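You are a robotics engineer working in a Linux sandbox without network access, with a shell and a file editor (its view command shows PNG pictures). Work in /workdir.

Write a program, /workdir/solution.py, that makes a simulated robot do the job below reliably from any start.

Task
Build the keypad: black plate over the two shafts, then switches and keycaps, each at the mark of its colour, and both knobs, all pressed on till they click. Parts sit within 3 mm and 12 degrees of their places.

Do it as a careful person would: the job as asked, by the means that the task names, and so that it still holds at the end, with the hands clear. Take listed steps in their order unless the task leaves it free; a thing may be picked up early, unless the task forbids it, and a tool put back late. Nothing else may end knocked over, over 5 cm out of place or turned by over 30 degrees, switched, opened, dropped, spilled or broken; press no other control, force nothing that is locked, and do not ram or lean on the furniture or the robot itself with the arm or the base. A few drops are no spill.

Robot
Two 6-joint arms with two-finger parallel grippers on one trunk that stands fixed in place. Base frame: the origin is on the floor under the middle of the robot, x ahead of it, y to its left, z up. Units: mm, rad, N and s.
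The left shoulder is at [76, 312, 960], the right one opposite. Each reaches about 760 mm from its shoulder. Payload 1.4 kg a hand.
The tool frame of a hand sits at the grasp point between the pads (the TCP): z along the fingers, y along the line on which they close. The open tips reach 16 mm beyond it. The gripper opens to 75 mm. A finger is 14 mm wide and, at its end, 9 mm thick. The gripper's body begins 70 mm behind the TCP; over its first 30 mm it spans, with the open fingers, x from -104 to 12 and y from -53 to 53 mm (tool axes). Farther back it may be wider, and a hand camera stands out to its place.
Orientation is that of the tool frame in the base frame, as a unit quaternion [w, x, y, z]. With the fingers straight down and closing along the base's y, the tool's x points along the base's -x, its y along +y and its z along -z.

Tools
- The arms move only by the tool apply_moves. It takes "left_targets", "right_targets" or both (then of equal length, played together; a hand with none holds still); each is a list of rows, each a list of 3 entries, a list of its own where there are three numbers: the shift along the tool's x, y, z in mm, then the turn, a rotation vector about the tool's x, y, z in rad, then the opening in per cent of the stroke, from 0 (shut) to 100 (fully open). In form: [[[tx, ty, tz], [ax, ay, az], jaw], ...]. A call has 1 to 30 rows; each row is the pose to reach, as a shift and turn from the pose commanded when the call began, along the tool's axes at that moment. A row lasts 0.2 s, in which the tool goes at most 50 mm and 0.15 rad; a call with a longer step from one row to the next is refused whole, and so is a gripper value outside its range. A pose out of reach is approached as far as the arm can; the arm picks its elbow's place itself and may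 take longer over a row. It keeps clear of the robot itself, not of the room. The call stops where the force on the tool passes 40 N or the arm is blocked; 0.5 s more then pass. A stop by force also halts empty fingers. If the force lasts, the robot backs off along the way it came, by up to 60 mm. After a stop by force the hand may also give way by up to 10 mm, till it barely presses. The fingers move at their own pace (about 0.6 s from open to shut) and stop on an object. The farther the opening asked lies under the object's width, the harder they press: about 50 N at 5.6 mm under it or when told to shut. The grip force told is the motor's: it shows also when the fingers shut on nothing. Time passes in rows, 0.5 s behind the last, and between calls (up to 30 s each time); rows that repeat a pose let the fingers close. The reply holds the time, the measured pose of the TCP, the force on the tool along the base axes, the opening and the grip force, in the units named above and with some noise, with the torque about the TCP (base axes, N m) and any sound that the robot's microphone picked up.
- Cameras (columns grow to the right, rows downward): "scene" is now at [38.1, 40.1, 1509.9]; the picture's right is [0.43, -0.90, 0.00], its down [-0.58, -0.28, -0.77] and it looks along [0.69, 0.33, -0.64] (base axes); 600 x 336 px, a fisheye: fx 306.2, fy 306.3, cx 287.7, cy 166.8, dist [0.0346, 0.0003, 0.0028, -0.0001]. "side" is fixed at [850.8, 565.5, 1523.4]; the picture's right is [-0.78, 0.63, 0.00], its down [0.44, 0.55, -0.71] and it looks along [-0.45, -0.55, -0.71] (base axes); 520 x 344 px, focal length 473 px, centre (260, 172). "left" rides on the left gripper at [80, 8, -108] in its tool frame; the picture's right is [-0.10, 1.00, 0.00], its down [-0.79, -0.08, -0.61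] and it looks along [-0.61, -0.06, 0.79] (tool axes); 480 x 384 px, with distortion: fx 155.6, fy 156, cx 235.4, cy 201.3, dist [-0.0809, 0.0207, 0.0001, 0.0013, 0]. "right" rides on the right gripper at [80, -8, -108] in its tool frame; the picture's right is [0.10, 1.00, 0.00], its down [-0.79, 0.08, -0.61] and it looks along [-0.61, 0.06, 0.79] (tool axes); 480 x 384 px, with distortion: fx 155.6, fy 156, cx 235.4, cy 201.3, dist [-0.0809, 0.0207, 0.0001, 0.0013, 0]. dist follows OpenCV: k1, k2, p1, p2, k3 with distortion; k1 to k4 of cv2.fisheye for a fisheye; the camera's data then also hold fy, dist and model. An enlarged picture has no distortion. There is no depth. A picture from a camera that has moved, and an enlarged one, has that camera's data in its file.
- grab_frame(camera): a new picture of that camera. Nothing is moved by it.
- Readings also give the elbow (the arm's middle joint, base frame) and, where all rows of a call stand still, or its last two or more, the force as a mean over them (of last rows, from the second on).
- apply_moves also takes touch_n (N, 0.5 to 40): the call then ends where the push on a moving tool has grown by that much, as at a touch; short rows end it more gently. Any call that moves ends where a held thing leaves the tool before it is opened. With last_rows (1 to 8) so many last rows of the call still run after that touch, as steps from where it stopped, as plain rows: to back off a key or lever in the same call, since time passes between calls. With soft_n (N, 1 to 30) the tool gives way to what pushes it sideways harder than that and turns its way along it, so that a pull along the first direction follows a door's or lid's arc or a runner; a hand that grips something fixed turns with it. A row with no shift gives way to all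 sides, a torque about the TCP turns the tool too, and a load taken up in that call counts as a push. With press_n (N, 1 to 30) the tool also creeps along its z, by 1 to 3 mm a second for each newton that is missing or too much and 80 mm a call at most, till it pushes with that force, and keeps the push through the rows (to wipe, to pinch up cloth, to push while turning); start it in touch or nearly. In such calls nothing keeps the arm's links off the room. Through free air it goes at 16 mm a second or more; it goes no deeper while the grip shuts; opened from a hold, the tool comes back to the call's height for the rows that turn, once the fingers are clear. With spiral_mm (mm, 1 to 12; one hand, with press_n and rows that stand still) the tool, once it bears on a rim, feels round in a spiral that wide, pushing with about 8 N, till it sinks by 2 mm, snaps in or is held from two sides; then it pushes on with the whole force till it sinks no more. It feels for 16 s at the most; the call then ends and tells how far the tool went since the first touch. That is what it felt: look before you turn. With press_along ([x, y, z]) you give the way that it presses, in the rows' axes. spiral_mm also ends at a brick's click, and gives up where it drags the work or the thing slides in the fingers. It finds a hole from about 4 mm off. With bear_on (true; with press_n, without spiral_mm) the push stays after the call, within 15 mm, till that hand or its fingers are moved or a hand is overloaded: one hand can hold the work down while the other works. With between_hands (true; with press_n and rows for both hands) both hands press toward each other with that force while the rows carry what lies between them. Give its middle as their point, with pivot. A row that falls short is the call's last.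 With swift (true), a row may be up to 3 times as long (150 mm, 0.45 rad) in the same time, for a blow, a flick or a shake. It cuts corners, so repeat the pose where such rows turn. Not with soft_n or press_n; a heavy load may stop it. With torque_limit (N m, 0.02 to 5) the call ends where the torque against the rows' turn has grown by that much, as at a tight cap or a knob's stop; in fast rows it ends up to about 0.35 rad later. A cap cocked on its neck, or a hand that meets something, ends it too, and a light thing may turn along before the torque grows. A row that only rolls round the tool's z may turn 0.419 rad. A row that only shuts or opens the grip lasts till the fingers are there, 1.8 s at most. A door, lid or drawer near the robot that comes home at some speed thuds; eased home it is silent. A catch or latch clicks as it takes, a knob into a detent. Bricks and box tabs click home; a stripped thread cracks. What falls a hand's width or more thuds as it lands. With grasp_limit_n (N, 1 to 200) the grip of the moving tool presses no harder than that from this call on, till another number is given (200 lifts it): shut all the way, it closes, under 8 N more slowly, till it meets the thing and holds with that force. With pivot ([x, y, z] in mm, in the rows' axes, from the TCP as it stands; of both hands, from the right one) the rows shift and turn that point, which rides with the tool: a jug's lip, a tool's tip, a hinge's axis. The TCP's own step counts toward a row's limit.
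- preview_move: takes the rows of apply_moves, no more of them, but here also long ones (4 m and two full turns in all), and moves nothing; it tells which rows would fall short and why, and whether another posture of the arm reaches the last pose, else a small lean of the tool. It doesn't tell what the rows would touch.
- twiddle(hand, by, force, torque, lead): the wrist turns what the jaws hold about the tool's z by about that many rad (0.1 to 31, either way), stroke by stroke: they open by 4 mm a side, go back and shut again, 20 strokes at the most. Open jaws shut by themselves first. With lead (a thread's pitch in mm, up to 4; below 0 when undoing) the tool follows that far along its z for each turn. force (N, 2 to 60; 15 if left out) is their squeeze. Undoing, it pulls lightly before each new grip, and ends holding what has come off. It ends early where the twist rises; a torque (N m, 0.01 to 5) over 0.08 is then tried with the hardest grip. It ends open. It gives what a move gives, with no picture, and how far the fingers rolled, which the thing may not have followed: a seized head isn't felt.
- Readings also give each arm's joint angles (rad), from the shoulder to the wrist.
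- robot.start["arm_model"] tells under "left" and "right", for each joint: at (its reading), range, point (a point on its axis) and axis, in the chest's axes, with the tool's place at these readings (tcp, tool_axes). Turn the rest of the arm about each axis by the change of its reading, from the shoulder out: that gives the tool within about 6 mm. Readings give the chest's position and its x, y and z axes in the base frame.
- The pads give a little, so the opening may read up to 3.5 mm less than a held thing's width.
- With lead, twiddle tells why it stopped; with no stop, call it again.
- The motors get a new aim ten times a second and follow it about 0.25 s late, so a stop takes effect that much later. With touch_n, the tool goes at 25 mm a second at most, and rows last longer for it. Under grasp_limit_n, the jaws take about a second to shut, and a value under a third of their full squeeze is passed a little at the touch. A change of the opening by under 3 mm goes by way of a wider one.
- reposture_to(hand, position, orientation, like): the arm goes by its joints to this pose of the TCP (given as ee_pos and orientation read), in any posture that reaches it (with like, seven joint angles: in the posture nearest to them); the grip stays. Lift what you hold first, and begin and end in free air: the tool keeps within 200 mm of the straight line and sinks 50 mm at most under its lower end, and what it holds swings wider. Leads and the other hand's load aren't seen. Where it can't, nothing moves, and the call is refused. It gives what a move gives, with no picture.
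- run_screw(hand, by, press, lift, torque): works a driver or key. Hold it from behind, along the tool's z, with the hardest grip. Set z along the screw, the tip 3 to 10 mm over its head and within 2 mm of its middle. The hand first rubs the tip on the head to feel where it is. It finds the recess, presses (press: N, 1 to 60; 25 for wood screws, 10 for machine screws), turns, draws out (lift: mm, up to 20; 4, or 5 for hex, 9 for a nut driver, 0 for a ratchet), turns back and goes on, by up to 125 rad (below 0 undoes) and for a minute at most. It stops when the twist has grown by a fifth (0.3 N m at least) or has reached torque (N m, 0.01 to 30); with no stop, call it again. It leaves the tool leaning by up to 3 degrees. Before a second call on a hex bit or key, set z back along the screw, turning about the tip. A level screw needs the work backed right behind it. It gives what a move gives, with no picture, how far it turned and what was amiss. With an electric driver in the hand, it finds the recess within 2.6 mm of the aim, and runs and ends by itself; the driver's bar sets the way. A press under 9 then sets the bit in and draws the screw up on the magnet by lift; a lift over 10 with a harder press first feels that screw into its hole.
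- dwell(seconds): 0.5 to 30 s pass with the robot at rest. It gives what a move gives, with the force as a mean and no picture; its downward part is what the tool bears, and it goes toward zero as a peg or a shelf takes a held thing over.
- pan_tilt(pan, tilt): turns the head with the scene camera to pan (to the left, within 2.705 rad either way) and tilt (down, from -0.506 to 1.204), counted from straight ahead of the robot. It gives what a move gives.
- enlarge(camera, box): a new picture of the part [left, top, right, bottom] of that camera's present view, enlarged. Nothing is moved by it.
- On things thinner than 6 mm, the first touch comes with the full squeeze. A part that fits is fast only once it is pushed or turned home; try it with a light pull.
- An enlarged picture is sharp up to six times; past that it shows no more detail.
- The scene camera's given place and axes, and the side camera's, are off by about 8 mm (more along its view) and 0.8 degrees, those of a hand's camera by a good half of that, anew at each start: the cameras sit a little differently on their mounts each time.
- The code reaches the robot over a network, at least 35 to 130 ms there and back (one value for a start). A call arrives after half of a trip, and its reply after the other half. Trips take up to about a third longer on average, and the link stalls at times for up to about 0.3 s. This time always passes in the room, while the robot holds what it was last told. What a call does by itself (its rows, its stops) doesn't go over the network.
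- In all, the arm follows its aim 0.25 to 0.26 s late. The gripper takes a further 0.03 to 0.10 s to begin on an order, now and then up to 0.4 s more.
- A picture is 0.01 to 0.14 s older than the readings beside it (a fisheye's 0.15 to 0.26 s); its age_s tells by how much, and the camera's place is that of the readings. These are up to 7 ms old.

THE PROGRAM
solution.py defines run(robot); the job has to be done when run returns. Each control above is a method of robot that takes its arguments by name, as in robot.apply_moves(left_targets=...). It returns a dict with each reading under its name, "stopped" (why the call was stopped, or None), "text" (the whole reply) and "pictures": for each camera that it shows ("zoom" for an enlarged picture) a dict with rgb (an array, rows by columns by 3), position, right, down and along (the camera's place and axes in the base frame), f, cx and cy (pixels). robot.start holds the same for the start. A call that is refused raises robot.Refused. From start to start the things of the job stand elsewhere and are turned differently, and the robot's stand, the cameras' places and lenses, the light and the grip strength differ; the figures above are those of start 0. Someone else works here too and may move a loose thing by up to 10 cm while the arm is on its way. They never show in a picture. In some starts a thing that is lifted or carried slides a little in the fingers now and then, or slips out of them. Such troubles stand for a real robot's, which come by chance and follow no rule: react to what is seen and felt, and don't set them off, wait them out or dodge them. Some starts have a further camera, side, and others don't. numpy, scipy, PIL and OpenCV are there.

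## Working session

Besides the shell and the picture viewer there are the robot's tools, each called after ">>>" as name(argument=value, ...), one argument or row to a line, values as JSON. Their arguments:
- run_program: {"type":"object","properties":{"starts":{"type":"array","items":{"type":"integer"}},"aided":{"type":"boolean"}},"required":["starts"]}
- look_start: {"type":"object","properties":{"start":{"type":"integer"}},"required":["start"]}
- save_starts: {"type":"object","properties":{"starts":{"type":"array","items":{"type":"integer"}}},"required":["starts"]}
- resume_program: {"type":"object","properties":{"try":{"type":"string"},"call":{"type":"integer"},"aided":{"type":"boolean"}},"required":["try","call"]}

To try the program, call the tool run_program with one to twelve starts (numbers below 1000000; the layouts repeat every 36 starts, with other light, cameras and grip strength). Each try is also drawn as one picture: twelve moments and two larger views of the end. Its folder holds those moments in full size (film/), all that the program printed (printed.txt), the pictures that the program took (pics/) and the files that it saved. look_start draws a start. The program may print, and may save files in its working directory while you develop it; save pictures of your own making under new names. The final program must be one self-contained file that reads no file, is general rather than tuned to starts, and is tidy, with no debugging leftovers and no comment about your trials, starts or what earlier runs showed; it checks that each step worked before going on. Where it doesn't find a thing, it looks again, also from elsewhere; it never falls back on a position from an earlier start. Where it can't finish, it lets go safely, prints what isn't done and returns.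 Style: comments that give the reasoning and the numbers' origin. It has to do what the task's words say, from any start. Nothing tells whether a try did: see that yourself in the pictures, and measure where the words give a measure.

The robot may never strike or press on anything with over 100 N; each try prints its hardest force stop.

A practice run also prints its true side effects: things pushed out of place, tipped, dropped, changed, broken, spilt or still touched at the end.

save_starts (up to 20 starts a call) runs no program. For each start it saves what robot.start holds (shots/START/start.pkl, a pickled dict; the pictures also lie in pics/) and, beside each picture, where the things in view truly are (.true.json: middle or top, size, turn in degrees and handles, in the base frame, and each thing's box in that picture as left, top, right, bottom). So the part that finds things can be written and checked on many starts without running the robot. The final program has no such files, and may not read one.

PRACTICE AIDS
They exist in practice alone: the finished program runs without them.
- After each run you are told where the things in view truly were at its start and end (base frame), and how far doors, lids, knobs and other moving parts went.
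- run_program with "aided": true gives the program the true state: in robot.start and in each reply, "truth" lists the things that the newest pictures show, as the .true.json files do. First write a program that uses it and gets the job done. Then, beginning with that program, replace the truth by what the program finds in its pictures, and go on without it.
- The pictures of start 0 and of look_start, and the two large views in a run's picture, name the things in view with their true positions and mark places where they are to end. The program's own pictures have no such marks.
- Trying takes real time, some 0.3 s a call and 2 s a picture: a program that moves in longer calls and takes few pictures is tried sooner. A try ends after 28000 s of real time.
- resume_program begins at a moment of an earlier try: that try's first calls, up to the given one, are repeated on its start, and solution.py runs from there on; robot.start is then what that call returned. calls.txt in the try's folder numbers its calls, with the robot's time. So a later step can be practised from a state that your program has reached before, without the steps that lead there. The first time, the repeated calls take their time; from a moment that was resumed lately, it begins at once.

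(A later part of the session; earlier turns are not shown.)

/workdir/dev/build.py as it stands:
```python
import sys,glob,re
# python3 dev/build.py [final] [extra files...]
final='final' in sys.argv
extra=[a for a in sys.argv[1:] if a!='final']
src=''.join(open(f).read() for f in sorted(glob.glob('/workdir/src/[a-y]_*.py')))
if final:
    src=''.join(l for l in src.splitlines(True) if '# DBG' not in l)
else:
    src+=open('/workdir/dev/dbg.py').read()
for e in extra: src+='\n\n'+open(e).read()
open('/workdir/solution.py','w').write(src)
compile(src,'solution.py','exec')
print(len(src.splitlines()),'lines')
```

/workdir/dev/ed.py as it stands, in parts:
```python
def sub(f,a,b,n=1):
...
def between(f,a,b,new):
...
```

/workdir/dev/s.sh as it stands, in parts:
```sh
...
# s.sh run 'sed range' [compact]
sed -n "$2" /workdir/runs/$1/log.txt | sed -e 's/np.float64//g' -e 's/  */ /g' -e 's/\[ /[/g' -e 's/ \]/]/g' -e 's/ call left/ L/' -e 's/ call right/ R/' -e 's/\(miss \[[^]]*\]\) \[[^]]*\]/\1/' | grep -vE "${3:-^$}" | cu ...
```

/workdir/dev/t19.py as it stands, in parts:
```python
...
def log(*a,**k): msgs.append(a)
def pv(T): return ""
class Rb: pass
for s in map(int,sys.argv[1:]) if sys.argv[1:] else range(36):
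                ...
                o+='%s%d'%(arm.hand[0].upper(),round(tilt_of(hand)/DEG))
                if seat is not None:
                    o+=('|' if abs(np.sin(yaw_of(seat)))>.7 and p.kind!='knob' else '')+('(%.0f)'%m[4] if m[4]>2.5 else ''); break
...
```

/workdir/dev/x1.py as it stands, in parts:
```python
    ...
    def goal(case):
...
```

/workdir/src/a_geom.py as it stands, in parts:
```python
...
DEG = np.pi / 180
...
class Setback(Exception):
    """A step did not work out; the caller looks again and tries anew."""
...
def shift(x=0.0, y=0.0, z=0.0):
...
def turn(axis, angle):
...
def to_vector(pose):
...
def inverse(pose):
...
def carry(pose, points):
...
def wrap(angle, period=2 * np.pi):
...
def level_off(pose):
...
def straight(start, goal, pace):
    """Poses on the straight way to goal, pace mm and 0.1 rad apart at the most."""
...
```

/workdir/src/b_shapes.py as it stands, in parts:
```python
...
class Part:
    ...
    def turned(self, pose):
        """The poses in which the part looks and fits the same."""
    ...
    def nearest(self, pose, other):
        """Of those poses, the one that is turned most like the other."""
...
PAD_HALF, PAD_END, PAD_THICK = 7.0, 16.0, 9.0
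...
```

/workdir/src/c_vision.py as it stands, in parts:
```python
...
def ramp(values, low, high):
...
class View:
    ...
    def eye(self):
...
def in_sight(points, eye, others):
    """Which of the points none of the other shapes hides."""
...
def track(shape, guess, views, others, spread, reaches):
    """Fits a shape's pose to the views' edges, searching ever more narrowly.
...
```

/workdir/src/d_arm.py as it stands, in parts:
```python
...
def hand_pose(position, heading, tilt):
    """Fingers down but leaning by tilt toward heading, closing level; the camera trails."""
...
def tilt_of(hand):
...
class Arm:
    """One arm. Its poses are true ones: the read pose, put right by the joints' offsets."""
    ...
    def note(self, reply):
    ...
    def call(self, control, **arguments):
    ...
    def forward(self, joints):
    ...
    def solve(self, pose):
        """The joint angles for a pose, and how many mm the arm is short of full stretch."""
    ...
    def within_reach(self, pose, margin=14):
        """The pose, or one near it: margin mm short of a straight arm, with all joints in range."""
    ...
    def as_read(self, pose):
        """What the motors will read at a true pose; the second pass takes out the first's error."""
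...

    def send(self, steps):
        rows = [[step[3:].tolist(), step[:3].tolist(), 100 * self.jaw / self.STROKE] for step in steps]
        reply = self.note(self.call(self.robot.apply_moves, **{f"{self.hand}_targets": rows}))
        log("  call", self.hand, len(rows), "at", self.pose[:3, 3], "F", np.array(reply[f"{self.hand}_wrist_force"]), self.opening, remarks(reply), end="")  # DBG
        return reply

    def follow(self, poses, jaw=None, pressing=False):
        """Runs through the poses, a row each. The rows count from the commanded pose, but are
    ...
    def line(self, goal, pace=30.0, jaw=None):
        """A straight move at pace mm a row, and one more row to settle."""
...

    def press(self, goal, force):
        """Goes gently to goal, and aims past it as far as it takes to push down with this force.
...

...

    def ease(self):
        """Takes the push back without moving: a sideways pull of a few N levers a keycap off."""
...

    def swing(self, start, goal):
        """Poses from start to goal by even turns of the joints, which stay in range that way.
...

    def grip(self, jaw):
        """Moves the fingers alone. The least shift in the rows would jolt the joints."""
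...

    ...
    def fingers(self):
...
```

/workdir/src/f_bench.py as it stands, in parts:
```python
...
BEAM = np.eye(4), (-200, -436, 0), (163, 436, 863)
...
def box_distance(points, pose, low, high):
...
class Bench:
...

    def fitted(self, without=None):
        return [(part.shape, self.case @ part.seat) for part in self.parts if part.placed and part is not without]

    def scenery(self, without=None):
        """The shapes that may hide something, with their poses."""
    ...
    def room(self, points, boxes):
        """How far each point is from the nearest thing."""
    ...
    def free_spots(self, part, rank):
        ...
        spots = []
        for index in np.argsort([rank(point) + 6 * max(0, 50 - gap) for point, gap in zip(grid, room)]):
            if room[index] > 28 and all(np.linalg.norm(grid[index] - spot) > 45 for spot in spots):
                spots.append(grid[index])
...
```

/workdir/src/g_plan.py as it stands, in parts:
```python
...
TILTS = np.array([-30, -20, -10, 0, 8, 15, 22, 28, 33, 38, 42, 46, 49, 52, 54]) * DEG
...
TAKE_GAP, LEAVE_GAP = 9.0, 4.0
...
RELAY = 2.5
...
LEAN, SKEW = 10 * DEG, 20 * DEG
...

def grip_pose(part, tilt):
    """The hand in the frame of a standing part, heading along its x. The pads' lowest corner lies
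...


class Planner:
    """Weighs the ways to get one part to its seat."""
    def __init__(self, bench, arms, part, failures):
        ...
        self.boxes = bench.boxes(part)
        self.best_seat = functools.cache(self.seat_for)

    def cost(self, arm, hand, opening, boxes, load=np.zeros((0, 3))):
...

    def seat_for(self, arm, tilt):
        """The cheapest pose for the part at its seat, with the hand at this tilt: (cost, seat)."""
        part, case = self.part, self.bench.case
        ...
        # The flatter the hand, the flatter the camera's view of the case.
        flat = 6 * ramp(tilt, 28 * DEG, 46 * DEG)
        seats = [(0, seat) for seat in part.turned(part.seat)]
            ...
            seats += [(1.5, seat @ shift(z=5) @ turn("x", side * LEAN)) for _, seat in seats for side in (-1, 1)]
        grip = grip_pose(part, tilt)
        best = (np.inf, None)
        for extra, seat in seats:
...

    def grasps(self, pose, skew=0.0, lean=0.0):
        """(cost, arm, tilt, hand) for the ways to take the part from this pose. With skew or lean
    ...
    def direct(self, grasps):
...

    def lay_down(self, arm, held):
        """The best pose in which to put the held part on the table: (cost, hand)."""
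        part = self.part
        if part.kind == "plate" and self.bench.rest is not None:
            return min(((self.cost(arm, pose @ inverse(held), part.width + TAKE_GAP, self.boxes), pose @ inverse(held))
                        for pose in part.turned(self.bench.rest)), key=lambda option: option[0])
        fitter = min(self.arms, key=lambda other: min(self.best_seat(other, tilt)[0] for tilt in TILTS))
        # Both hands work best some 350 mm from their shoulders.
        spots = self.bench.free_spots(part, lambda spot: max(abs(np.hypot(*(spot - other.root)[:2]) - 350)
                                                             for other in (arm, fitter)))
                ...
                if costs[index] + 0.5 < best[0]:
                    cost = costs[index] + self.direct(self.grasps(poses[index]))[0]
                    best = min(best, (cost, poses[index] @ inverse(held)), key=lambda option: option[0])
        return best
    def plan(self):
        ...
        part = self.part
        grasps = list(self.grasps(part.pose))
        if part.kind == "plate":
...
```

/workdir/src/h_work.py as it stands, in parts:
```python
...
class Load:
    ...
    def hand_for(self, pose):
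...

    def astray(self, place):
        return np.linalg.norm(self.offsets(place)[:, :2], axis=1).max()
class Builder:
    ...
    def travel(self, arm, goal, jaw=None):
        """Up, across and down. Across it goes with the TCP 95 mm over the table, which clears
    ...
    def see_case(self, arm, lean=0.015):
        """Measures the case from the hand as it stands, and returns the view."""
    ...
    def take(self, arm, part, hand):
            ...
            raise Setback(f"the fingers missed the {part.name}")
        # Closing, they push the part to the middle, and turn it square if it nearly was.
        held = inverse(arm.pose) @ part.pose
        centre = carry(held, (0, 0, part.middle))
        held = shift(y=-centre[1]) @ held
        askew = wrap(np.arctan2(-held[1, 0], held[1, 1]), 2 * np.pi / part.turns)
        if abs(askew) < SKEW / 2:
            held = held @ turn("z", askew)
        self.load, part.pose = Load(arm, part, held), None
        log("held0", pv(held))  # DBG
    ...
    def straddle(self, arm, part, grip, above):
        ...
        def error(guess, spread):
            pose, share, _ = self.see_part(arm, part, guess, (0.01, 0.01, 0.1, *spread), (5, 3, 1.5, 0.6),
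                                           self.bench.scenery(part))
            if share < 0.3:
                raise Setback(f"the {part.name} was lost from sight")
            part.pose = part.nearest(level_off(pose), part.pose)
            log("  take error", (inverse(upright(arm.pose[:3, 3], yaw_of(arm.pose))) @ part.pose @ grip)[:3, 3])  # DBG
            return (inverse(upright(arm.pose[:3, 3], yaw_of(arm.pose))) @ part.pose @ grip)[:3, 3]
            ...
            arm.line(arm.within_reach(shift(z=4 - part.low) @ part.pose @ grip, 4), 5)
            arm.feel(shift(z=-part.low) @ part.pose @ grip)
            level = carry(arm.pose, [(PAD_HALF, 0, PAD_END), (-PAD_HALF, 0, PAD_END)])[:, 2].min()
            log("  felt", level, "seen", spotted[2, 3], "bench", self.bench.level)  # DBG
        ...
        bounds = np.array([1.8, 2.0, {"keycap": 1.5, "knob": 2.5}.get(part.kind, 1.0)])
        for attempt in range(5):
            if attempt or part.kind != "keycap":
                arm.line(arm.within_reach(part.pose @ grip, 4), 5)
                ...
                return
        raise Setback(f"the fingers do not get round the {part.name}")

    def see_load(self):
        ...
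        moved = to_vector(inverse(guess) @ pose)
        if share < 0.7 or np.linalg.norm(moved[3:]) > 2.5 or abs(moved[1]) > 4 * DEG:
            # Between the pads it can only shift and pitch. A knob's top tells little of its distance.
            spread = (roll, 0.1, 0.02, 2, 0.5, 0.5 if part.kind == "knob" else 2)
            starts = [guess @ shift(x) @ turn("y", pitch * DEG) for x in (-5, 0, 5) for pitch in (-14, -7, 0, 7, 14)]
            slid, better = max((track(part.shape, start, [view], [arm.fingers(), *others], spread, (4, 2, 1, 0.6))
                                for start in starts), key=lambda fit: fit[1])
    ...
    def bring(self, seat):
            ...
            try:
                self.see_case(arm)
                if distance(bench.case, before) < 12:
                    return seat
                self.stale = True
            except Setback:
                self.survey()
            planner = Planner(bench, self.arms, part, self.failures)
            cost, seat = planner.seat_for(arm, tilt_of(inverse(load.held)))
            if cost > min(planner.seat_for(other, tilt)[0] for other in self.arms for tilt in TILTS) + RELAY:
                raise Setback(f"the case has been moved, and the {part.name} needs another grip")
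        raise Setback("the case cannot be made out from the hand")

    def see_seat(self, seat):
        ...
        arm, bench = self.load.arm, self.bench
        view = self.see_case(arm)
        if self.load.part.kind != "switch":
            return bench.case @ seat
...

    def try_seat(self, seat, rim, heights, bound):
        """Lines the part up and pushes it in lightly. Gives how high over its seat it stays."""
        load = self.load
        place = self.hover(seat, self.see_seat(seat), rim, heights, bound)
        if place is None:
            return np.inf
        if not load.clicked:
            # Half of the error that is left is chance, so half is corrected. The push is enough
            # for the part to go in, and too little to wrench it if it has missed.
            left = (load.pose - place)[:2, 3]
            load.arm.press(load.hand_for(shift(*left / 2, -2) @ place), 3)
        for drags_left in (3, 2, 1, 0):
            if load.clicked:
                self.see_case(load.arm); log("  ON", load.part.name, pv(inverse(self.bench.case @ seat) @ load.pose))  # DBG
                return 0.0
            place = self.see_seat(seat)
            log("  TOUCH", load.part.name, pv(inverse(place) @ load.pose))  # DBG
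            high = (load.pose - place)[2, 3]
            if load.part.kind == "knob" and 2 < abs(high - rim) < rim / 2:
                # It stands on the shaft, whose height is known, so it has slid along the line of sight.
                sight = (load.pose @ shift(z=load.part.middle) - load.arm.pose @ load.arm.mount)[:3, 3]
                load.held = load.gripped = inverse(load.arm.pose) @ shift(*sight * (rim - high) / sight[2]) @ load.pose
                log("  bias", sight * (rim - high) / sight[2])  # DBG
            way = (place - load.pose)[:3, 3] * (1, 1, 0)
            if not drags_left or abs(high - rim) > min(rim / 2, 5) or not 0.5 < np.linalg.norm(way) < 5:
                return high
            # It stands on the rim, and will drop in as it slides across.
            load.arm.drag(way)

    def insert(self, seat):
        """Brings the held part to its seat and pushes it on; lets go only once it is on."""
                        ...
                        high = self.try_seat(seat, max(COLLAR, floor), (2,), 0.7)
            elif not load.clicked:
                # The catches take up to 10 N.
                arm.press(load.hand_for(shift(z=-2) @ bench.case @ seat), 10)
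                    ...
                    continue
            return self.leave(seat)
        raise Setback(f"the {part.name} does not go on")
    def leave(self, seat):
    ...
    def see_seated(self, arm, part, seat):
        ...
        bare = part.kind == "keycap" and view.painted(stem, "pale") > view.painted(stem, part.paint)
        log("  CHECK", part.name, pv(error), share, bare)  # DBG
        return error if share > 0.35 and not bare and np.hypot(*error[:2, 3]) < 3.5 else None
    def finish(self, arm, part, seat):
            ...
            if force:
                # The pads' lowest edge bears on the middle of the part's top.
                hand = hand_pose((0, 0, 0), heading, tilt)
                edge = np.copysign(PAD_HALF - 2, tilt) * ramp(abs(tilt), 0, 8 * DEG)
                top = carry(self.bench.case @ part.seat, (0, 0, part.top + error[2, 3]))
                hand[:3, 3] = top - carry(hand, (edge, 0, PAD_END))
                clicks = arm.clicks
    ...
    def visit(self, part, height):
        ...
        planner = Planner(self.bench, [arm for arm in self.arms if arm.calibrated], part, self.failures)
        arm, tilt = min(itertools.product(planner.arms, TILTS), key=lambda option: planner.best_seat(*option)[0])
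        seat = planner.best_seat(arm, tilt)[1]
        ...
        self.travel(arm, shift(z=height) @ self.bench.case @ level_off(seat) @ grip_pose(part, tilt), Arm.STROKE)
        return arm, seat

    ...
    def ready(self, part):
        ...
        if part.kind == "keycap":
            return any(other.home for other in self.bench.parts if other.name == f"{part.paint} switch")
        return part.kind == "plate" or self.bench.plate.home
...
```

```bash
cd /workdir && cp -r src /tmp/src_021 && cat dev/ed.py && cat > /tmp/e1.py <<'E'
exec(open('dev/ed.py').read())
between('d','    def press(self, goal, force):','    def ease(self):','''    def press(self, goal, force, hop=0):
        """Goes gently to goal, by way of a point hop mm over it, and aims past it as far as it
        takes to push down with this force. Aiming straight down would also shove outward, as
        shoulder and elbow give way. At over 4 mm a row the touch would be a knock."""
        joints = self.solve(goal)[0]
        levers = np.array([self.forward(joints + 1e-3 * step)[2, 3] - goal[2, 3] for step in np.eye(6)]) / 1e-3
        aim = self.forward(joints - force * levers / self.STIFFNESS)
        if hop:
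            top = self.within_reach(shift(z=hop) @ goal, 4)
            lead = [*straight(self.aimed, top, 15), top, *straight(top, goal, 3)]
        else:
            lead = straight(self.pose, goal, 3) if self.aim is None else [self.aimed]
        self.follow([*lead, *straight(lead[-1], aim, 4), aim], pressing=True)

    def feel(self, goal):
        """Lowers the hand to a touch near goal: till it pushes clearly, or pushes a little and
        5 mm more bring it no lower. Gives its pose there; the links bend by 0.15 mm a newton."""
        for depth in range(4, 35, 5):
            before = self.pose[2, 3]
            self.press(shift(z=-depth) @ goal, 0.5)
            if self.push > 8 or depth > 4 and self.push > 3.5 and self.pose[2, 3] > before - 1:
                touch = shift(z=0.15 * self.push) @ self.pose
                self.ease()
                return touch
        raise Setback(f"the {self.hand} hand finds nothing under it")

''')
sub('d','''    def grip(self, jaw):''','''    def allowed(self, pose, jaw):
        """Whether the robot lets the hand come down to a pose; it keeps it off its own body."""
        top = self.within_reach(shift(z=max(0, self.root[2] - pose[2, 3])) @ pose)
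        steps = [to_vector(inverse(self.read) @ self.as_read(row)) for row in [*self.swing(self.pose, top)[:-1][::4], top, pose]]
        reply = self.call(self.robot.preview_move, **self.rows(steps, jaw))
        log("  allowed?", pose[:3, 3], reply["text"][:200])  # DBG
        return "body" not in reply["text"]

    def grip(self, jaw):''')
sub('d','''    def send(self, steps):
        rows = [[step[3:].tolist(), step[:3].tolist(), 100 * self.jaw / self.STROKE] for step in steps]
        reply = self.note(self.call(self.robot.apply_moves, **{f"{self.hand}_targets": rows}))
        log("  call", self.hand, len(rows),''','''    def rows(self, steps, jaw):
        return {f"{self.hand}_targets": [[step[3:].tolist(), step[:3].tolist(), 100 * jaw / self.STROKE]
                                         for step in steps]}

    def send(self, steps):
        reply = self.note(self.call(self.robot.apply_moves, **self.rows(steps, self.jaw)))
        log("  call", self.hand, len(steps),''')

between('g','def grip_pose(part, tilt):','class Planner:','''class Grip:
    """A way to hold a standing part: the hand's pose in its frame, heading along its x.
    With skew or lean the pads are not square to its sides."""

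    def __init__(self, part, tilt, along=0.0, skew=0.0, lean=0.0):
        # The pads' lowest corner lies behind the part's axis by so much that the patch which they
        # cover is centred on it. Leaning, they go lower, so that both bear.
        hand = hand_pose((0, 0, 0), 0, tilt)
        side = PAD_HALF if tilt >= 0 else -PAD_HALF
        corner = np.array([-side * ramp(abs(tilt), 45 * DEG, 0), 0, part.low])
        self.pose = (shift(along, 0, -part.width / 2 * abs(np.sin(lean))) @ turn("z", skew) @ turn("x", lean)
                     @ shift(*corner - carry(hand, (side, 0, PAD_END))) @ hand)
        self.opening = part.width * (np.cos(skew) + abs(np.sin(skew))) + TAKE_GAP
        self.cost = 1.5 * (skew != 0) + 1.5 * (lean != 0) + abs(along) / 40


''')
sub('g','''        self.best_seat = functools.cache(self.seat_for)
''','''        self.best_seat = functools.cache(lambda arm, grip: self.seat_for(arm, grip.pose))
        # The plate can also be held toward its ends, which may be all that a hand can get at.
        ways = itertools.product((0, -45, 45, -80, 80), (0, -LEAN, LEAN)) if part.kind == "plate" else [(0, 0)]
        self.grips = [Grip(part, tilt, along, lean=lean) for along, lean in ways for tilt in TILTS]
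''')
sub('g','''    def seat_for(self, arm, tilt):
        """The cheapest pose for the part at its seat, with the hand at this tilt: (cost, seat)."""''','''    def seat_for(self, arm, grip):
        """The cheapest pose for the part at its seat, with the hand so placed on it: (cost, seat)."""''')
sub('g','ramp(tilt, 28 * DEG, 46 * DEG)','ramp(tilt_of(grip), 28 * DEG, 46 * DEG)')
sub('g','''        grip = grip_pose(part, tilt)
        best = (np.inf, None)''','''        best = (np.inf, None)''')
between('g','    def grasps(self, pose, skew','    def lay_down','''    def best_fitter(self):
        """The arm and the grip that suit the seat best."""
        return min(itertools.product(self.arms, self.grips[:len(TILTS)]), key=lambda way: self.best_seat(*way)[0])

    def grasps(self, pose, grips):
        """(cost, arm, grip, hand) for the ways to take the part from this pose, the cheapest first."""
        ways = [(arm, grip, turned @ grip.pose) for arm in self.arms for grip in grips for turned in self.part.turned(pose)]
        ways = [(grip.cost + self.cost(arm, hand, grip.opening, self.boxes), arm, grip, hand) for arm, grip, hand in ways]
        return sorted((way for way in ways if way[0] < np.inf), key=lambda way: way[0])

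    def first_allowed(self, ways):
        """The cheapest of these ways; near the beam, the robot has the last word."""
        for way in sorted(ways, key=lambda way: way[0])[:40]:
            cost, arm, grip, hand = way
            if cost < np.inf and (box_distance(hand[:3, 3], *BEAM) > 110 or arm.allowed(hand, grip.opening)):
                return way
        return np.inf, None, None, None

    def to_seat(self, grasps):
        return [(cost + self.best_seat(arm, grip)[0], arm, grip, hand) for cost, arm, grip, hand in grasps]

''')
between('g','''        if part.kind == "plate" and self.bench.rest is not None:''','''        # Both hands work best''','''        if part.kind == "plate" and self.bench.rest is not None:
            hands = [pose @ inverse(held) for pose in part.turned(self.bench.rest)]
            return min(((self.cost(arm, hand, part.width + TAKE_GAP, self.boxes), hand) for hand in hands),
                       key=lambda option: option[0])
        fitter, _ = self.best_fitter()
''')
sub('g','''                    cost = costs[index] + self.direct(self.grasps(poses[index]))[0]
''','''                    onward = self.to_seat(self.grasps(poses[index], self.grips))
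                    cost = costs[index] + min((way[0] for way in onward), default=np.inf)
''')
s=open('src/g_plan.py').read(); s=s[:s.index('        grasps = list(self.grasps(part.pose))')]+'''        grasps = self.grasps(part.pose, self.grips)
        cost, arm, grip, hand = self.first_allowed(self.to_seat(grasps))
        # The plate has no better place to lie than its rest.
        if cost > RELAY and part.kind != "plate":
            if part.turns == 4:
                grasps += self.grasps(part.pose, [Grip(part, tilt, skew=skew) for tilt in TILTS for skew in (-SKEW, SKEW)])
            first, helper, _, grasp = self.first_allowed(grasps)
            if cost > first + RELAY and cost > first + RELAY + self.lay_down(helper, inverse(grasp) @ part.pose)[0]:
                log("plan relay", part.name, helper.hand, tilt_of(grasp) / DEG, first, "direct", cost)  # DBG
                return helper, grasp, None
        if cost == np.inf:
            raise Setback(f"no hand can bring the {part.name} to its seat")
        log("plan", part.name, arm.hand, tilt_of(hand) / DEG, cost, "seat", self.best_seat(arm, grip)[0], pv(self.best_seat(arm, grip)[1]), grip.pose[0, 3], grip.cost)  # DBG
        return arm, hand, self.best_seat(arm, grip)[1]
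'''
open('src/g_plan.py','w').write(s)
sub('f','''            if room[index] > 28 and all(''','''            if room[index] > 28 and box_distance(grid[index], *BEAM) > 110 and all(''')

between('h','''        # Closing, they push the part to the middle''','''        self.load, part.pose = Load''','''        # Closing, they push the part to the middle, and turn it square if it nearly was.
        nip = shift(grip[0, 3] * (part.kind == "plate"), 0, part.middle)
        held = inverse(arm.pose) @ part.pose @ nip
        askew = wrap(np.arctan2(-held[1, 0], held[1, 1]), 2 * np.pi / part.turns)
        held = shift(y=-held[1, 3]) @ held @ turn("z", askew * (abs(askew) < SKEW / 2)) @ inverse(nip)
''')
sub('h','''            pose, share, _ = self.see_part(arm, part, guess, (0.01, 0.01, 0.1, *spread), (5, 3, 1.5, 0.6),
                                           self.bench.scenery(part))
            if share < 0.3:
                raise Setback(f"the {part.name} was lost from sight")
            part.pose = part.nearest(level_off(pose), part.pose)
''','''            others = self.bench.scenery(part)
            # Behind the case it may be hidden; then the last sight of it has to do.
            if in_sight(carry(part.pose, part.shape.corners), (arm.pose @ arm.mount)[:3, 3], others).mean() > 0.35:
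                pose, share, _ = self.see_part(arm, part, guess, (0.01, 0.01, 0.1, *spread), (5, 3, 1.5, 0.6), others)
                if share < 0.3:
                    raise Setback(f"the {part.name} was lost from sight")
                part.pose = part.nearest(level_off(pose), part.pose)
''')
sub('h','''            arm.feel(shift(z=-part.low) @ part.pose @ grip)
            level = carry(arm.pose, [''','''            touch = arm.feel(shift(z=-part.low) @ part.pose @ grip)
            level = carry(touch, [''')
between('h','''        for attempt in range(5):
            if attempt or part.kind != "keycap":''','''        raise Setback(f"the fingers do not get round''','''        for attempt in range(7):
            if attempt == 3:
                # The joints may be stuck against so small a correction.
                arm.line(arm.within_reach(shift(z=10) @ part.pose @ grip, 4), 5)
            if attempt or part.kind != "keycap":
                arm.line(arm.within_reach(part.pose @ grip, 4), 5)
            if (abs(error(guess, spread)) < bounds * min(1 + 0.25 * attempt, 2)).all():
                return
''')
sub('h','if share < 0.7 or np.linalg.norm(moved[3:]) > 2.5','if share < 0.5 or np.linalg.norm(moved[3:]) > 2.5')
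sub('h','''            starts = [guess @ shift(x) @ turn("y", pitch * DEG) for x in (-5, 0, 5) for pitch in (-14, -7, 0, 7, 14)]
''','''            nip = carry(inverse(load.gripped), (0, 0, PAD_END - 4))[0]
            starts = [guess @ shift(nip + x) @ turn("y", pitch * DEG) @ shift(-nip)
                      for x in (-5, 0, 5) for pitch in (-14, -7, 0, 7, 14)]
''')
sub('h','''            cost, seat = planner.seat_for(arm, tilt_of(inverse(load.held)))
            if cost > min(planner.seat_for(other, tilt)[0] for other in self.arms for tilt in TILTS) + RELAY:
''','''            cost, seat = planner.seat_for(arm, inverse(load.held))
            if cost > planner.best_seat(*planner.best_fitter())[0] + RELAY:
''')
between('h','    def try_seat(self','    def insert(self','''    def try_seat(self, seat, rim, heights, bound):
        """Lines the part up and dabs it at its seat till it goes in. Gives how high over it it stays."""
        load = self.load
        place = self.hover(seat, self.see_seat(seat), rim, heights, bound)
        if place is None:
            return np.inf
        # Half of the error that is left is chance, so half is corrected.
        lead = (load.pose - place)[:2, 3] / 2
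        for dab in range(4):
            # 3 N is enough for the part to go in, and too little to wrench it if it has missed.
            # It lifts off again only when the aim is 15 mm over the rim.
            if not load.clicked:
                load.arm.press(load.hand_for(shift(*lead, -2) @ place), 3, dab and rim + 17)
            if load.clicked:
                self.see_case(load.arm); log("  ON", load.part.name, pv(inverse(self.bench.case @ seat) @ load.pose))  # DBG
                return 0.0
            place = self.see_seat(seat)
            log("  TOUCH", load.part.name, pv(inverse(place) @ load.pose))  # DBG
            high = (load.pose - place)[2, 3]
            if load.part.kind == "knob" and 2 < abs(high - rim) < rim / 2:
                load.stands(rim - high)
            if abs(high - rim) > min(rim / 2, 5) or load.astray(place) > 6:
                break
            # Friction makes one dab land within 0.5 mm of the last, so the miss can be led.
            lead -= 0.8 * (load.pose - place)[:2, 3]
        return high

''')
sub('h','''    def astray(self, place):''','''    def stands(self, higher):
        """It is known to be this much higher than it was seen, so it is that much nearer the camera."""
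        sight = (self.pose @ shift(z=self.part.middle) - self.arm.pose @ self.arm.mount)[:3, 3]
        self.held = self.gripped = inverse(self.arm.pose) @ shift(*sight * higher / sight[2]) @ self.pose
        log("  bias", sight * higher / sight[2])  # DBG

    def astray(self, place):''')
between('h','''            elif not load.clicked:
                # The catches''','''            return self.leave(seat)''','''            else:
                # The catches take up to 10 N, and the joints' friction may eat 5.
                for force in (10, 16):
                    if not load.clicked:
                        arm.press(load.hand_for(shift(z=-2) @ bench.case @ seat), force)
                        self.see_case(arm); log("  ON2", part.name, pv(inverse(bench.case @ seat) @ load.pose), load.clicked)  # DBG
                if part.kind == "keycap" and not load.clicked:
                    # So it is not over the stem but on it, 3 mm high.
                    load.stands(np.clip(3 - high, 0, 3))
                    continue
''')
between('h','''        view = self.see_case(arm)
        place = part.nearest''','''        log("  CHECK"''','''        self.see_case(arm)
        place = part.nearest(bench.case @ part.seat, bench.case @ seat)
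        others = bench.scenery(part)
        pose, share, view = self.see_part(arm, part, place, (0.02, 0.02, 0.02, 1, 1, 2), (5, 3, 1.5, 0.6), others)
        error, bare = inverse(place) @ pose, False
        if part.kind == "keycap":
            # A bare switch has the same colour and much of the same outline, so that is tried too.
            switch = bench.switch_under(part)
            others = [arm.fingers(), *(other for other in others if other[0] is not switch.shape)]
            bare = track(switch.shape, bench.case @ switch.seat, [view], others,
                         (0.02, 0.02, 0.02, 1, 1, 1), (1.5, 0.6))[1] > 0.7
''')
sub('f','''    def fitted(self, without=None):''','''    def switch_under(self, keycap):
        return next(part for part in self.parts if part.name == f"{keycap.paint} switch")

    def fitted(self, without=None):''')
sub('h','''            return any(other.home for other in self.bench.parts if other.name == f"{part.paint} switch")''','''            return self.bench.switch_under(part).home''')
sub('h','''                # The pads' lowest edge bears on the middle of the part's top.
''','''                # The pads' lowest edge bears on the middle of the part's top, or of the plate's near part.
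''')
sub('h','''                top = carry(self.bench.case @ part.seat, (0, 0, part.top + error[2, 3]))
''','''                along = np.clip(carry(inverse(self.bench.case), arm.pose[:3, 3])[0], -50, 50) * (part.kind == "plate")
                top = carry(self.bench.case @ part.seat, (along, 0, part.top + error[2, 3]))
''')
between('h','''        arm, tilt = min(itertools.product(planner.arms''','''        return arm, seat''','''        arm, grip = planner.best_fitter()
        seat = planner.best_seat(arm, grip)[1]
        if seat is None:
            raise Setback("the case is out of reach")
        self.travel(arm, shift(z=height) @ self.bench.case @ level_off(seat) @ grip.pose, Arm.STROKE)
''')
E
python3 /tmp/e1.py && python3 dev/build.py && sed -i 's/^class Rb: pass/class Rb: pass\nArm.allowed=lambda *a:True/' dev/t19.py && sed -i "s/if seat is not None:/if seat is not None:\n                    if p.kind=='plate': o+='[%s %.0f %.1f]'%(m[7].strip(),m[8],m[9])/; s/def pv(T): return \"\"/def pv(T): return 'lean%.0f'%(np.arcsin(T[2,1])\/DEG)/" dev/t19.py && python3 dev/t19.py 2 24 0 34 13
```

```text
def sub(f,a,b,n=1):
    f='/workdir/src/'+[x for x in __import__('os').listdir('/workdir/src') if x.startswith(f)][0] if len(f)==1 else f
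    s=open(f).read(); assert s.count(a)>=1,(f,a); assert n==0 or s.count(a)==1,('many',f,a)
    open(f,'w').write(s.replace(a,b))
def between(f,a,b,new):
    "replace from the start of a up to (not including) b"
    f='/workdir/src/'+[x for x in __import__('os').listdir('/workdir/src') if x.startswith(f)][0]
    s=open(f).read(); i=s.index(a); j=s.index(b,i+1) if b else len(s)
    open(f,'w').write(s[:i]+new+s[j:])
1815 lines
 2  pl:L15[lean0 78 2.0] sw:L15 sw:L15 sw:L15 sw:L15 ke:L0 ke:L15 ke:L15 ke:L15 kn:L15 kn:L15 7s
24  pl:L28[lean10 -4 0.0](3) sw:L28| sw:L28| sw:L33|(4) sw:L38|(6) ke:L28|(3) ke:L28|(7) ke:R15>L-30(8) ke:R33|(9) kn:R28>L22 kn:R38(5) 56s
 0  pl:L0[lean-10 -0 0.0] sw:L22| sw:L22| sw:L28| sw:L28| ke:L28|(3) ke:L22|(5) ke:R15>L28|(6) ke:L28|(7) kn:R38>L22 kn:L28 34s
34  pl:L15[lean0 -2 0.0] sw:L15| sw:L15 sw:L15 sw:L15 ke:L15 ke:L15 ke:L15 ke:L8 kn:L15 kn:L15 10s
13  pl:L15[lean0 -2 0.0] sw:L15| sw:L15 sw:L-10(7)>L15 sw:L15 ke:L15 ke:L15 ke:L0(3) ke:L15 kn:L15 kn:L15 12s
```

>>> run_program(
  starts=[2,6,0,24],
  aided=true,
)

```text
start 2: the program ran to its end; ended at 541 s after 435 calls; force stops 0; side effects: none; picture: runs/023_start2/film.png
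truly, at the start (base frame, mm): keypad case middle [310.0, 396.0, 778.0], turned 103.0 degrees; black switch plate middle [188.0, 405.0, 774.0], turned -89.0 degrees; red key switch middle [326.0, 528.0, 771.0], turned 127.0 degrees; yellow key switch middle [259.0, 577.0, 771.0], turned -67.0 degrees; green key switch middle [188.0, 548.0, 771.0], turned 59.0 degrees; blue key switch middle [203.0, 610.0, 771.0], turned 63.0 degrees; red keycap middle [222.0, 279.0, 765.0], turned -79.0 degrees; yellow keycap middle [392.0, 305.0, 765.0], turned 125.0 degrees; green keycap middle [295.0, 150.0, 765.0], turned 62.0 degrees; blue keycap middle [246.0, 151.0, 765.0], turned -99.0 degrees; silver knob middle [358.0, 229.0, 768.0], turned -93.0 degrees; silver knob middle [449.0, 182.0, 768.0], turned 60.0 degrees; plate rest middle [188.0, 405.0, 766.0], turned -89.0 degrees; folded glasses middle [428.0, 420.0, 781.0], turned -86.0 degrees; power bank middle [515.0, 320.0, 772.0], turned -90.0 degrees; green stylus middle [385.0, -300.0, 830.0], turned -90.0 degrees
truly, at the end (base frame, mm): keypad case middle [309.0, 396.0, 778.0], turned 103.0 degrees; black switch plate middle [302.0, 395.0, 782.0], turned -77.0 degrees; red key switch middle [312.0, 354.0, 788.0], turned 103.0 degrees; yellow key switch middle [306.0, 381.0, 788.0], turned -167.0 degrees; green key switch middle [299.0, 408.0, 788.0], turned -167.0 degrees; blue key switch middle [293.0, 436.0, 788.0], turned -166.0 degrees; red keycap middle [312.0, 354.0, 800.0], turned -168.0 degrees; yellow keycap middle [306.0, 381.0, 800.0], turned 103.0 degrees; green keycap middle [299.0, 408.0, 800.0], turned 102.0 degrees; blue keycap middle [293.0, 436.0, 800.0], turned 102.0 degrees; silver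 knob middle [319.0, 321.0, 793.0], turned 131.0 degrees; silver knob middle [286.0, 469.0, 793.0], turned 66.0 degrees; plate rest middle [188.0, 405.0, 766.0], turned -89.0 degrees; folded glasses middle [428.0, 420.0, 781.0], turned -86.0 degrees; glasses case middle [480.0, 600.0, 780.0], turned -80.0 degrees; green stylus middle [385.0, -300.0, 830.0], turned -90.0 degrees
The keypad is built.

start 6: the program ran to its end; ended at 901 s after 593 calls; force stops 0; side effects: none; picture: runs/023_start6/film.png
truly, at the start (base frame, mm): keypad case middle [510.0, 69.0, 778.0], turned -82.0 degrees; black switch plate middle [393.0, 59.0, 774.0], turned -107.0 degrees; red key switch middle [566.0, 200.0, 771.0], turned 35.0 degrees; yellow key switch middle [455.0, 225.0, 771.0], turned -38.0 degrees; green key switch middle [403.0, 194.0, 771.0], turned -41.0 degrees; blue key switch middle [366.0, 232.0, 771.0], turned -24.0 degrees; red keycap middle [373.0, -124.0, 765.0], turned -90.0 degrees; yellow keycap middle [363.0, -79.0, 765.0], turned -63.0 degrees; green keycap middle [532.0, -101.0, 765.0], turned -97.0 degrees; blue keycap middle [367.0, -228.0, 765.0], turned 169.0 degrees; silver knob middle [622.0, -122.0, 768.0], turned 2.0 degrees; silver knob middle [639.0, -181.0, 768.0], turned -5.0 degrees; plate rest middle [393.0, 59.0, 766.0], turned -107.0 degrees; folded glasses middle [628.0, 70.0, 781.0], turned -86.0 degrees; glasses case middle [680.0, 250.0, 780.0], turned -80.0 degrees
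truly, at the end (base frame, mm): keypad case middle [510.0, 69.0, 778.0], turned -82.0 degrees; black switch plate middle [517.0, 70.0, 782.0], turned -82.0 degrees; red key switch middle [511.0, 111.0, 788.0], turned 98.0 degrees; yellow key switch middle [515.0, 84.0, 788.0], turned -172.0 degrees; green key switch middle [519.0, 56.0, 788.0], turned -171.0 degrees; blue key switch middle [523.0, 28.0, 788.0], turned -172.0 degrees; red keycap middle [511.0, 111.0, 800.0], turned -82.0 degrees; yellow keycap middle [515.0, 84.0, 800.0], turned 8.0 degrees; green keycap middle [519.0, 56.0, 800.0], turned 98.0 degrees; blue keycap middle [523.0, 28.0, 800.0], turned 8.0 degrees; silver knob middle [506.0, 145.0, 793.0], turned -66.0 degrees; silver knob middle [528.0, -5.0, 793.0], turned 79.0 degrees
The keypad is built.

start 0: the program ran to its end; ended at 897 s after 610 calls; force stops 0; side effects: none; picture: runs/023_start0/film.png
truly, at the start (base frame, mm): keypad case middle [586.0, 129.0, 778.0], turned -88.0 degrees; black switch plate middle [435.0, 64.0, 774.0], turned -98.0 degrees; red key switch middle [487.0, 219.0, 771.0], turned 105.0 degrees; yellow key switch middle [516.0, 176.0, 771.0], turned -143.0 degrees; green key switch middle [442.0, 195.0, 771.0], turned -37.0 degrees; blue key switch middle [519.0, 290.0, 771.0], turned 125.0 degrees; red keycap middle [439.0, -148.0, 765.0], turned 131.0 degrees; yellow keycap middle [503.0, 18.0, 765.0], turned 168.0 degrees; green keycap middle [540.0, -179.0, 765.0], turned -52.0 degrees; blue keycap middle [536.0, -30.0, 765.0], turned -82.0 degrees; silver knob middle [605.0, -14.0, 768.0], turned -108.0 degrees; silver knob middle [494.0, -64.0, 768.0], turned -87.0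 degrees; plate rest middle [435.0, 64.0, 766.0], turned -98.0 degrees
truly, at the end (base frame, mm): keypad case middle [586.0, 129.0, 778.0], turned -88.0 degrees; black switch plate middle [593.0, 129.0, 782.0], turned -88.0 degrees; red key switch middle [591.0, 171.0, 788.0], turned -179.0 degrees; yellow key switch middle [592.0, 142.0, 788.0], turned -178.0 degrees; green key switch middle [593.0, 115.0, 788.0], turned 2.0 degrees; blue key switch middle [594.0, 87.0, 788.0], turned -178.0 degrees; red keycap middle [591.0, 171.0, 800.0], turned -179.0 degrees; yellow keycap middle [592.0, 142.0, 800.0], turned -178.0 degrees; green keycap middle [593.0, 115.0, 800.0], turned 0.0 degrees; blue keycap middle [594.0, 86.0, 801.0], turned -89.0 degrees; silver knob middle [595.0, 53.0, 793.0], turned -132.0 degrees; silver knob middle [590.0, 205.0, 793.0], turned -107.0 degrees
Setback: the green switch was lost from sight.
The keypad is built.

start 24: the program ran to its end; ended at 1215 s after 861 calls; force stops 0; side effects: none; picture: runs/023_start24/film.png
truly, at the start (base frame, mm): keypad case middle [576.0, 38.0, 778.0], turned -86.0 degrees; black switch plate middle [438.0, 18.0, 774.0], turned -99.0 degrees; red key switch middle [501.0, 101.0, 771.0], turned 150.0 degrees; yellow key switch middle [492.0, 221.0, 771.0], turned -87.0 degrees; green key switch middle [430.0, 156.0, 771.0], turned 91.0 degrees; blue key switch middle [486.0, 143.0, 771.0], turned -167.0 degrees; red keycap middle [407.0, -116.0, 765.0], turned 110.0 degrees; yellow keycap middle [485.0, -104.0, 765.0], turned -68.0 degrees; green keycap middle [525.0, -155.0, 765.0], turned -37.0 degrees; blue keycap middle [480.0, -260.0, 765.0], turned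 -93.0 degrees; silver knob middle [613.0, -105.0, 768.0], turned -169.0 degrees; silver knob middle [662.0, -114.0, 768.0], turned 44.0 degrees; plate rest middle [438.0, 18.0, 766.0], turned -99.0 degrees; folded glasses middle [678.0, 20.0, 781.0], turned -86.0 degrees
truly, at the end (base frame, mm): keypad case middle [576.0, 38.0, 778.0], turned -87.0 degrees; black switch plate middle [583.0, 38.0, 782.0], turned -87.0 degrees; red key switch middle [581.0, 80.0, 788.0], turned 93.0 degrees; yellow key switch middle [583.0, 52.0, 788.0], turned -87.0 degrees; green key switch middle [584.0, 24.0, 788.0], turned 93.0 degrees; blue key switch middle [586.0, -4.0, 788.0], turned -177.0 degrees; red keycap middle [581.0, 80.0, 800.0], turned -177.0 degrees; yellow keycap middle [583.0, 52.0, 800.0], turned 2.0 degrees; green keycap middle [584.0, 24.0, 800.0], turned 93.0 degrees; blue keycap middle [586.0, -4.0, 800.0], turned -177.0 degrees; silver knob middle [579.0, 114.0, 793.0], turned 115.0 degrees; silver knob middle [588.0, -37.0, 793.0], turned 89.0 degrees
Setback: the yellow switch was lost from sight.
Setback: the green keycap does not go on.
Setback: the case is not where it was.
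Setback: the case is not where it was.
Setback: the case is not where it was.
Setback: the case is not where it was.
Setback: the case is not where it was.
Not done: knob.
```

```bash
cd /workdir && python3 dev/t27.py 023; for s in 0 24; do echo == $s; grep -nE "SETBACK|^plan|HEARD|pop" runs/023_start$s/log.txt | sed -e 's/  */ /g' | cut -c1-100; done
```

```text
== runs/023_start0
plate left 14.93 2.05:  |0.3,1.8,1
red switch left 21.67:  ON 0.1,0.2,-0.3
yellow switch left 21.64:  ON 0.8,0.1,-0.3
green switch left 21.82: 
green switch left 21.73:  |3.7,-0.2,6 -0.3,-0.2,1 ON2 -0.4,0.1,0.3 ON2 -0.4,0.1,-0.0
blue switch left 28.04:  |2.9,-1.9,6 -0.6,-0.0,1 ON2 0.0,-0.1,-0.2
red keycap left 27.68:  |1.7,0.3,0 ON2 2.0,0.2,0.1 ON2 1.8,0.1,-0.8
yellow keycap left -19.52:  ON 0.2,0.1,-0.6
relay green keycap right: 
relay green keycap right: 
green keycap left 22.0:  |1.5,-1.9,1 ON2 4.2,0.0,-2.6
blue keycap left 28.35:  ON 1.3,0.3,0.9
knob left 22.04 0.36:  |2.1,3.3,10 . . ON 1.2,0.1,-0.8
knob left 33.11 4.21:  ON 1.8,0.1,-0.7
== runs/023_start2
plate left -0.28 8.56:  |1.5,-1.9,5 |-0.5,0.1,1
red switch left 14.78:  ON 0.2,-0.1,-0.6
yellow switch left 14.6:  ON -0.3,-0.0,-0.3
green switch left 14.61:  ON -0.1,-0.1,-0.3
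blue switch left 14.62:  ON -0.3,-0.4,-0.3
red keycap left -9.96:  |-0.2,1.6,2 ON2 -0.0,1.6,0.7
yellow keycap left 14.64:  ON 0.3,-0.0,-0.1
green keycap left 14.59:  |-0.0,0.7,1 ON2 -0.0,0.6,0.2
blue keycap left 14.53:  |0.3,-0.1,1 ON2 -0.1,0.0,0.1
knob left 14.83 0.02:  ON -0.3,0.5,-0.0
knob left 14.87 0.02:  ON 0.2,-0.1,-0.5
== runs/023_start24
plate left 28.48 2.78:  |0.2,-0.5,-1
red switch left 27.7:  ON 0.2,0.3,-0.5
yellow switch left 27.66: 
yellow switch left 27.67:  |1.7,-0.1,-0 ON2 2.0,-0.3,-0.6 ON2 2.1,-0.2,-0.7
green switch left 27.79:  ON 0.5,-0.1,-0.4
blue switch left 32.94:  ON 0.4,-0.1,-0.5
red keycap left 28.0:  |1.4,0.1,1 ON2 0.9,-0.1,-0.4
yellow keycap left 28.52:  |0.8,0.0,1 ON2 1.1,-0.1,0.7 ON2 0.9,0.7,-0.4
green keycap left 42.22:  |-0.7,-3.1,3 . . .
green keycap left -30.0:  |-1.4,0.6,3 . . . |-0.8,1.2,2 ON2 -0.1,1.4,0.8
blue keycap right 32.94: 
blue keycap right 37.94:  |0.2,0.4,2 ON2 -0.2,0.1,0.3
relay knob right 28.13: 
knob left 28.0 0.76:  |2.4,2.8,11 . ON -0.2,0.0,-0.1
knob right 38.06 5.38:  ON -0.5,0.4,0.2
== runs/023_start6
plate left 14.7 0.52:  |-1.2,2.0,5 |-0.4,-0.3,0
red switch left 15.02:  ON 0.5,-0.1,-0.9
yellow switch left 14.61:  |1.1,1.8,7 . ON -0.7,-0.0,0.3
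green switch left 14.92:  |1.9,3.1,6 ON 0.4,-0.1,-0.8
blue switch left 22.06:  |1.0,3.2,6 0.1,-0.2,0 ON2 0.3,-0.1,-0.8
red keycap left 14.66:  |0.8,-0.0,0 ON2 1.1,-0.1,-0.7
yellow keycap left 14.48:  |1.1,-0.3,1 ON2 0.7,-0.1,-0.5
relay green keycap right: 
relay green keycap right: 
green keycap left 15.0:  |0.6,-0.1,1 ON2 0.9,-0.0,-0.6
relay blue keycap right: 
blue keycap left 22.0:  |1.0,0.4,1 ON2 1.0,0.1,-0.6
relay knob right 28.01: 
knob left 15.0 0.03:  |1.3,-0.2,10 ON -0.3,0.5,-0.4
knob right 28.04 0.77: 
knob right 28.0 0.77: 
knob right 22.0 0.5:  |2.8,-1.3,10 ON 0.6,0.2,-0.7
== 0
42:plan plate left 14.93 2.05 seat 2.04 [0. 0. 5.] [10. 0. 0.] -2.05 0.0
95:plan red switch left 21.67 0.28 seat 0.15 [-42. 0. -2.5] [ 0. 0. 90.] -3.08 0.0
132:plan yellow switch left 21.64 1.18 seat 1.04 [-14. 0. -2.5] [ 0. 0. 90.] -3.08 0.0
170:plan green switch left 21.82 1.58 seat 1.44 [14. 0. -2.5] [ 0. 0. 90.] -3.08 0.0
177:SETBACK the green switch was lost from sight
189:plan green switch left 21.73 1.58 seat 1.44 [14. 0. -2.5] [ 0. 0. 90.] -3.08 0.0
282:plan blue switch left 28.04 1.65 seat 1.27 [42. 0. -2.5] [ 0. 0. 90.] -3.98 0.0
327:plan red keycap left 27.68 3.2 seat 2.83 [-42. 0. 14.5] [ 0. 0. 90.] -3.98 0.0
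384:plan yellow keycap left -19.52 5.02 seat 3.55 [-14. 0. 14.5] [ 0. 0. 180.] 2.78 0.0
429:plan relay green keycap right 15.27 0.02 direct 11.77
458:plan relay green keycap right 15.27 0.02 direct 11.82
489:plan green keycap left 22.0 5.65 seat 5.5 [14. 0. 14.5] [ 0. 0. 90.] -3.08 0.0
539: call left 4 at [591.32 116.23 812.25] F [-1.9 0.7 1.1] 21.9 t=566.6 {'heard': 'pop, pop'}
544:plan blue keycap left 28.35 6.05 seat 5.38 [42. 0. 14.5] [ 0. 0. 90.] -3.98 0.0
592:plan knob left 22.04 0.36 seat 0.15 [-76. 0. 5.] [ 0. 0. 30.] -3.08 0.0
641:plan knob left 33.11 4.21 seat 2.31 [76. 0. 5.] [ 0. 0. 30.] -4.71 0.0
== 24
40:plan plate left 28.48 2.78 seat 2.38 [0. 0. 5.] [10. 0. 0.] -3.98 0.0
100:plan red switch left 27.7 0.75 seat 0.39 [-42. 0. -2.5] [ 0. 0. 90.] -3.98 0.0
191:plan yellow switch left 27.66 1.66 seat 1.29 [-14. 0. -2.5] [ 0. 0. 90.] -3.98 0.0
198:SETBACK the yellow switch was lost from sight
211:plan yellow switch left 27.67 1.66 seat 1.29 [-14. 0. -2.5] [ 0. 0. 90.] -3.98 0.0
287:plan green switch left 27.79 3.17 seat 2.8 [14. 0. -2.5] [ 0. 0. 90.] -3.98 0.0
341:plan blue switch left 32.94 5.16 seat 4.51 [42. 0. -2.5] [ 0. 0. 90.] -4.71 0.0
387:plan red keycap left 28.0 3.19 seat 2.81 [-42. 0. 14.5] [ 0. 0. 90.] -3.98 0.0
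447:plan yellow keycap left 28.52 5.91 seat 5.46 [-14. 0. 14.5] [ 0. 0. 90.] -3.98 0.0
507:plan green keycap left 42.22 9.71 seat 8.18 [14. 0. 14.5] [0. 0. 0.] -5.97 0.0
718:SETBACK the green keycap does not go on
735:plan green keycap left -30.0 8.27 seat 5.66 [14. 0. 14.5] [ 0. 0. 180.] 4.27 0.0
811:plan blue keycap right 32.94 8.42 seat 7.77 [42. 0. 14.5] [ 0. 0. 90.] -4.71 0.0
843:plan blue keycap right 37.94 10.36 seat 9.36 [42. 0. 14.5] [ 0. 0. 90.] -5.42 0.0
893:plan relay knob right 28.13 0.39 direct 10.77
924:plan knob left 28.0 0.76 seat 0.38 [-76. 0. 5.] [ 0. 0. 30.] -3.98 0.0
1001:plan knob right 38.06 5.38 seat 4.35 [76. 0. 5.] [ 0. 0. 150.] -5.42 0.0
1097:SETBACK the case is not where it was
1108:SETBACK the case is not where it was
1119:SETBACK the case is not where it was
1130:SETBACK the case is not where it was
1141:SETBACK the case is not where it was
```

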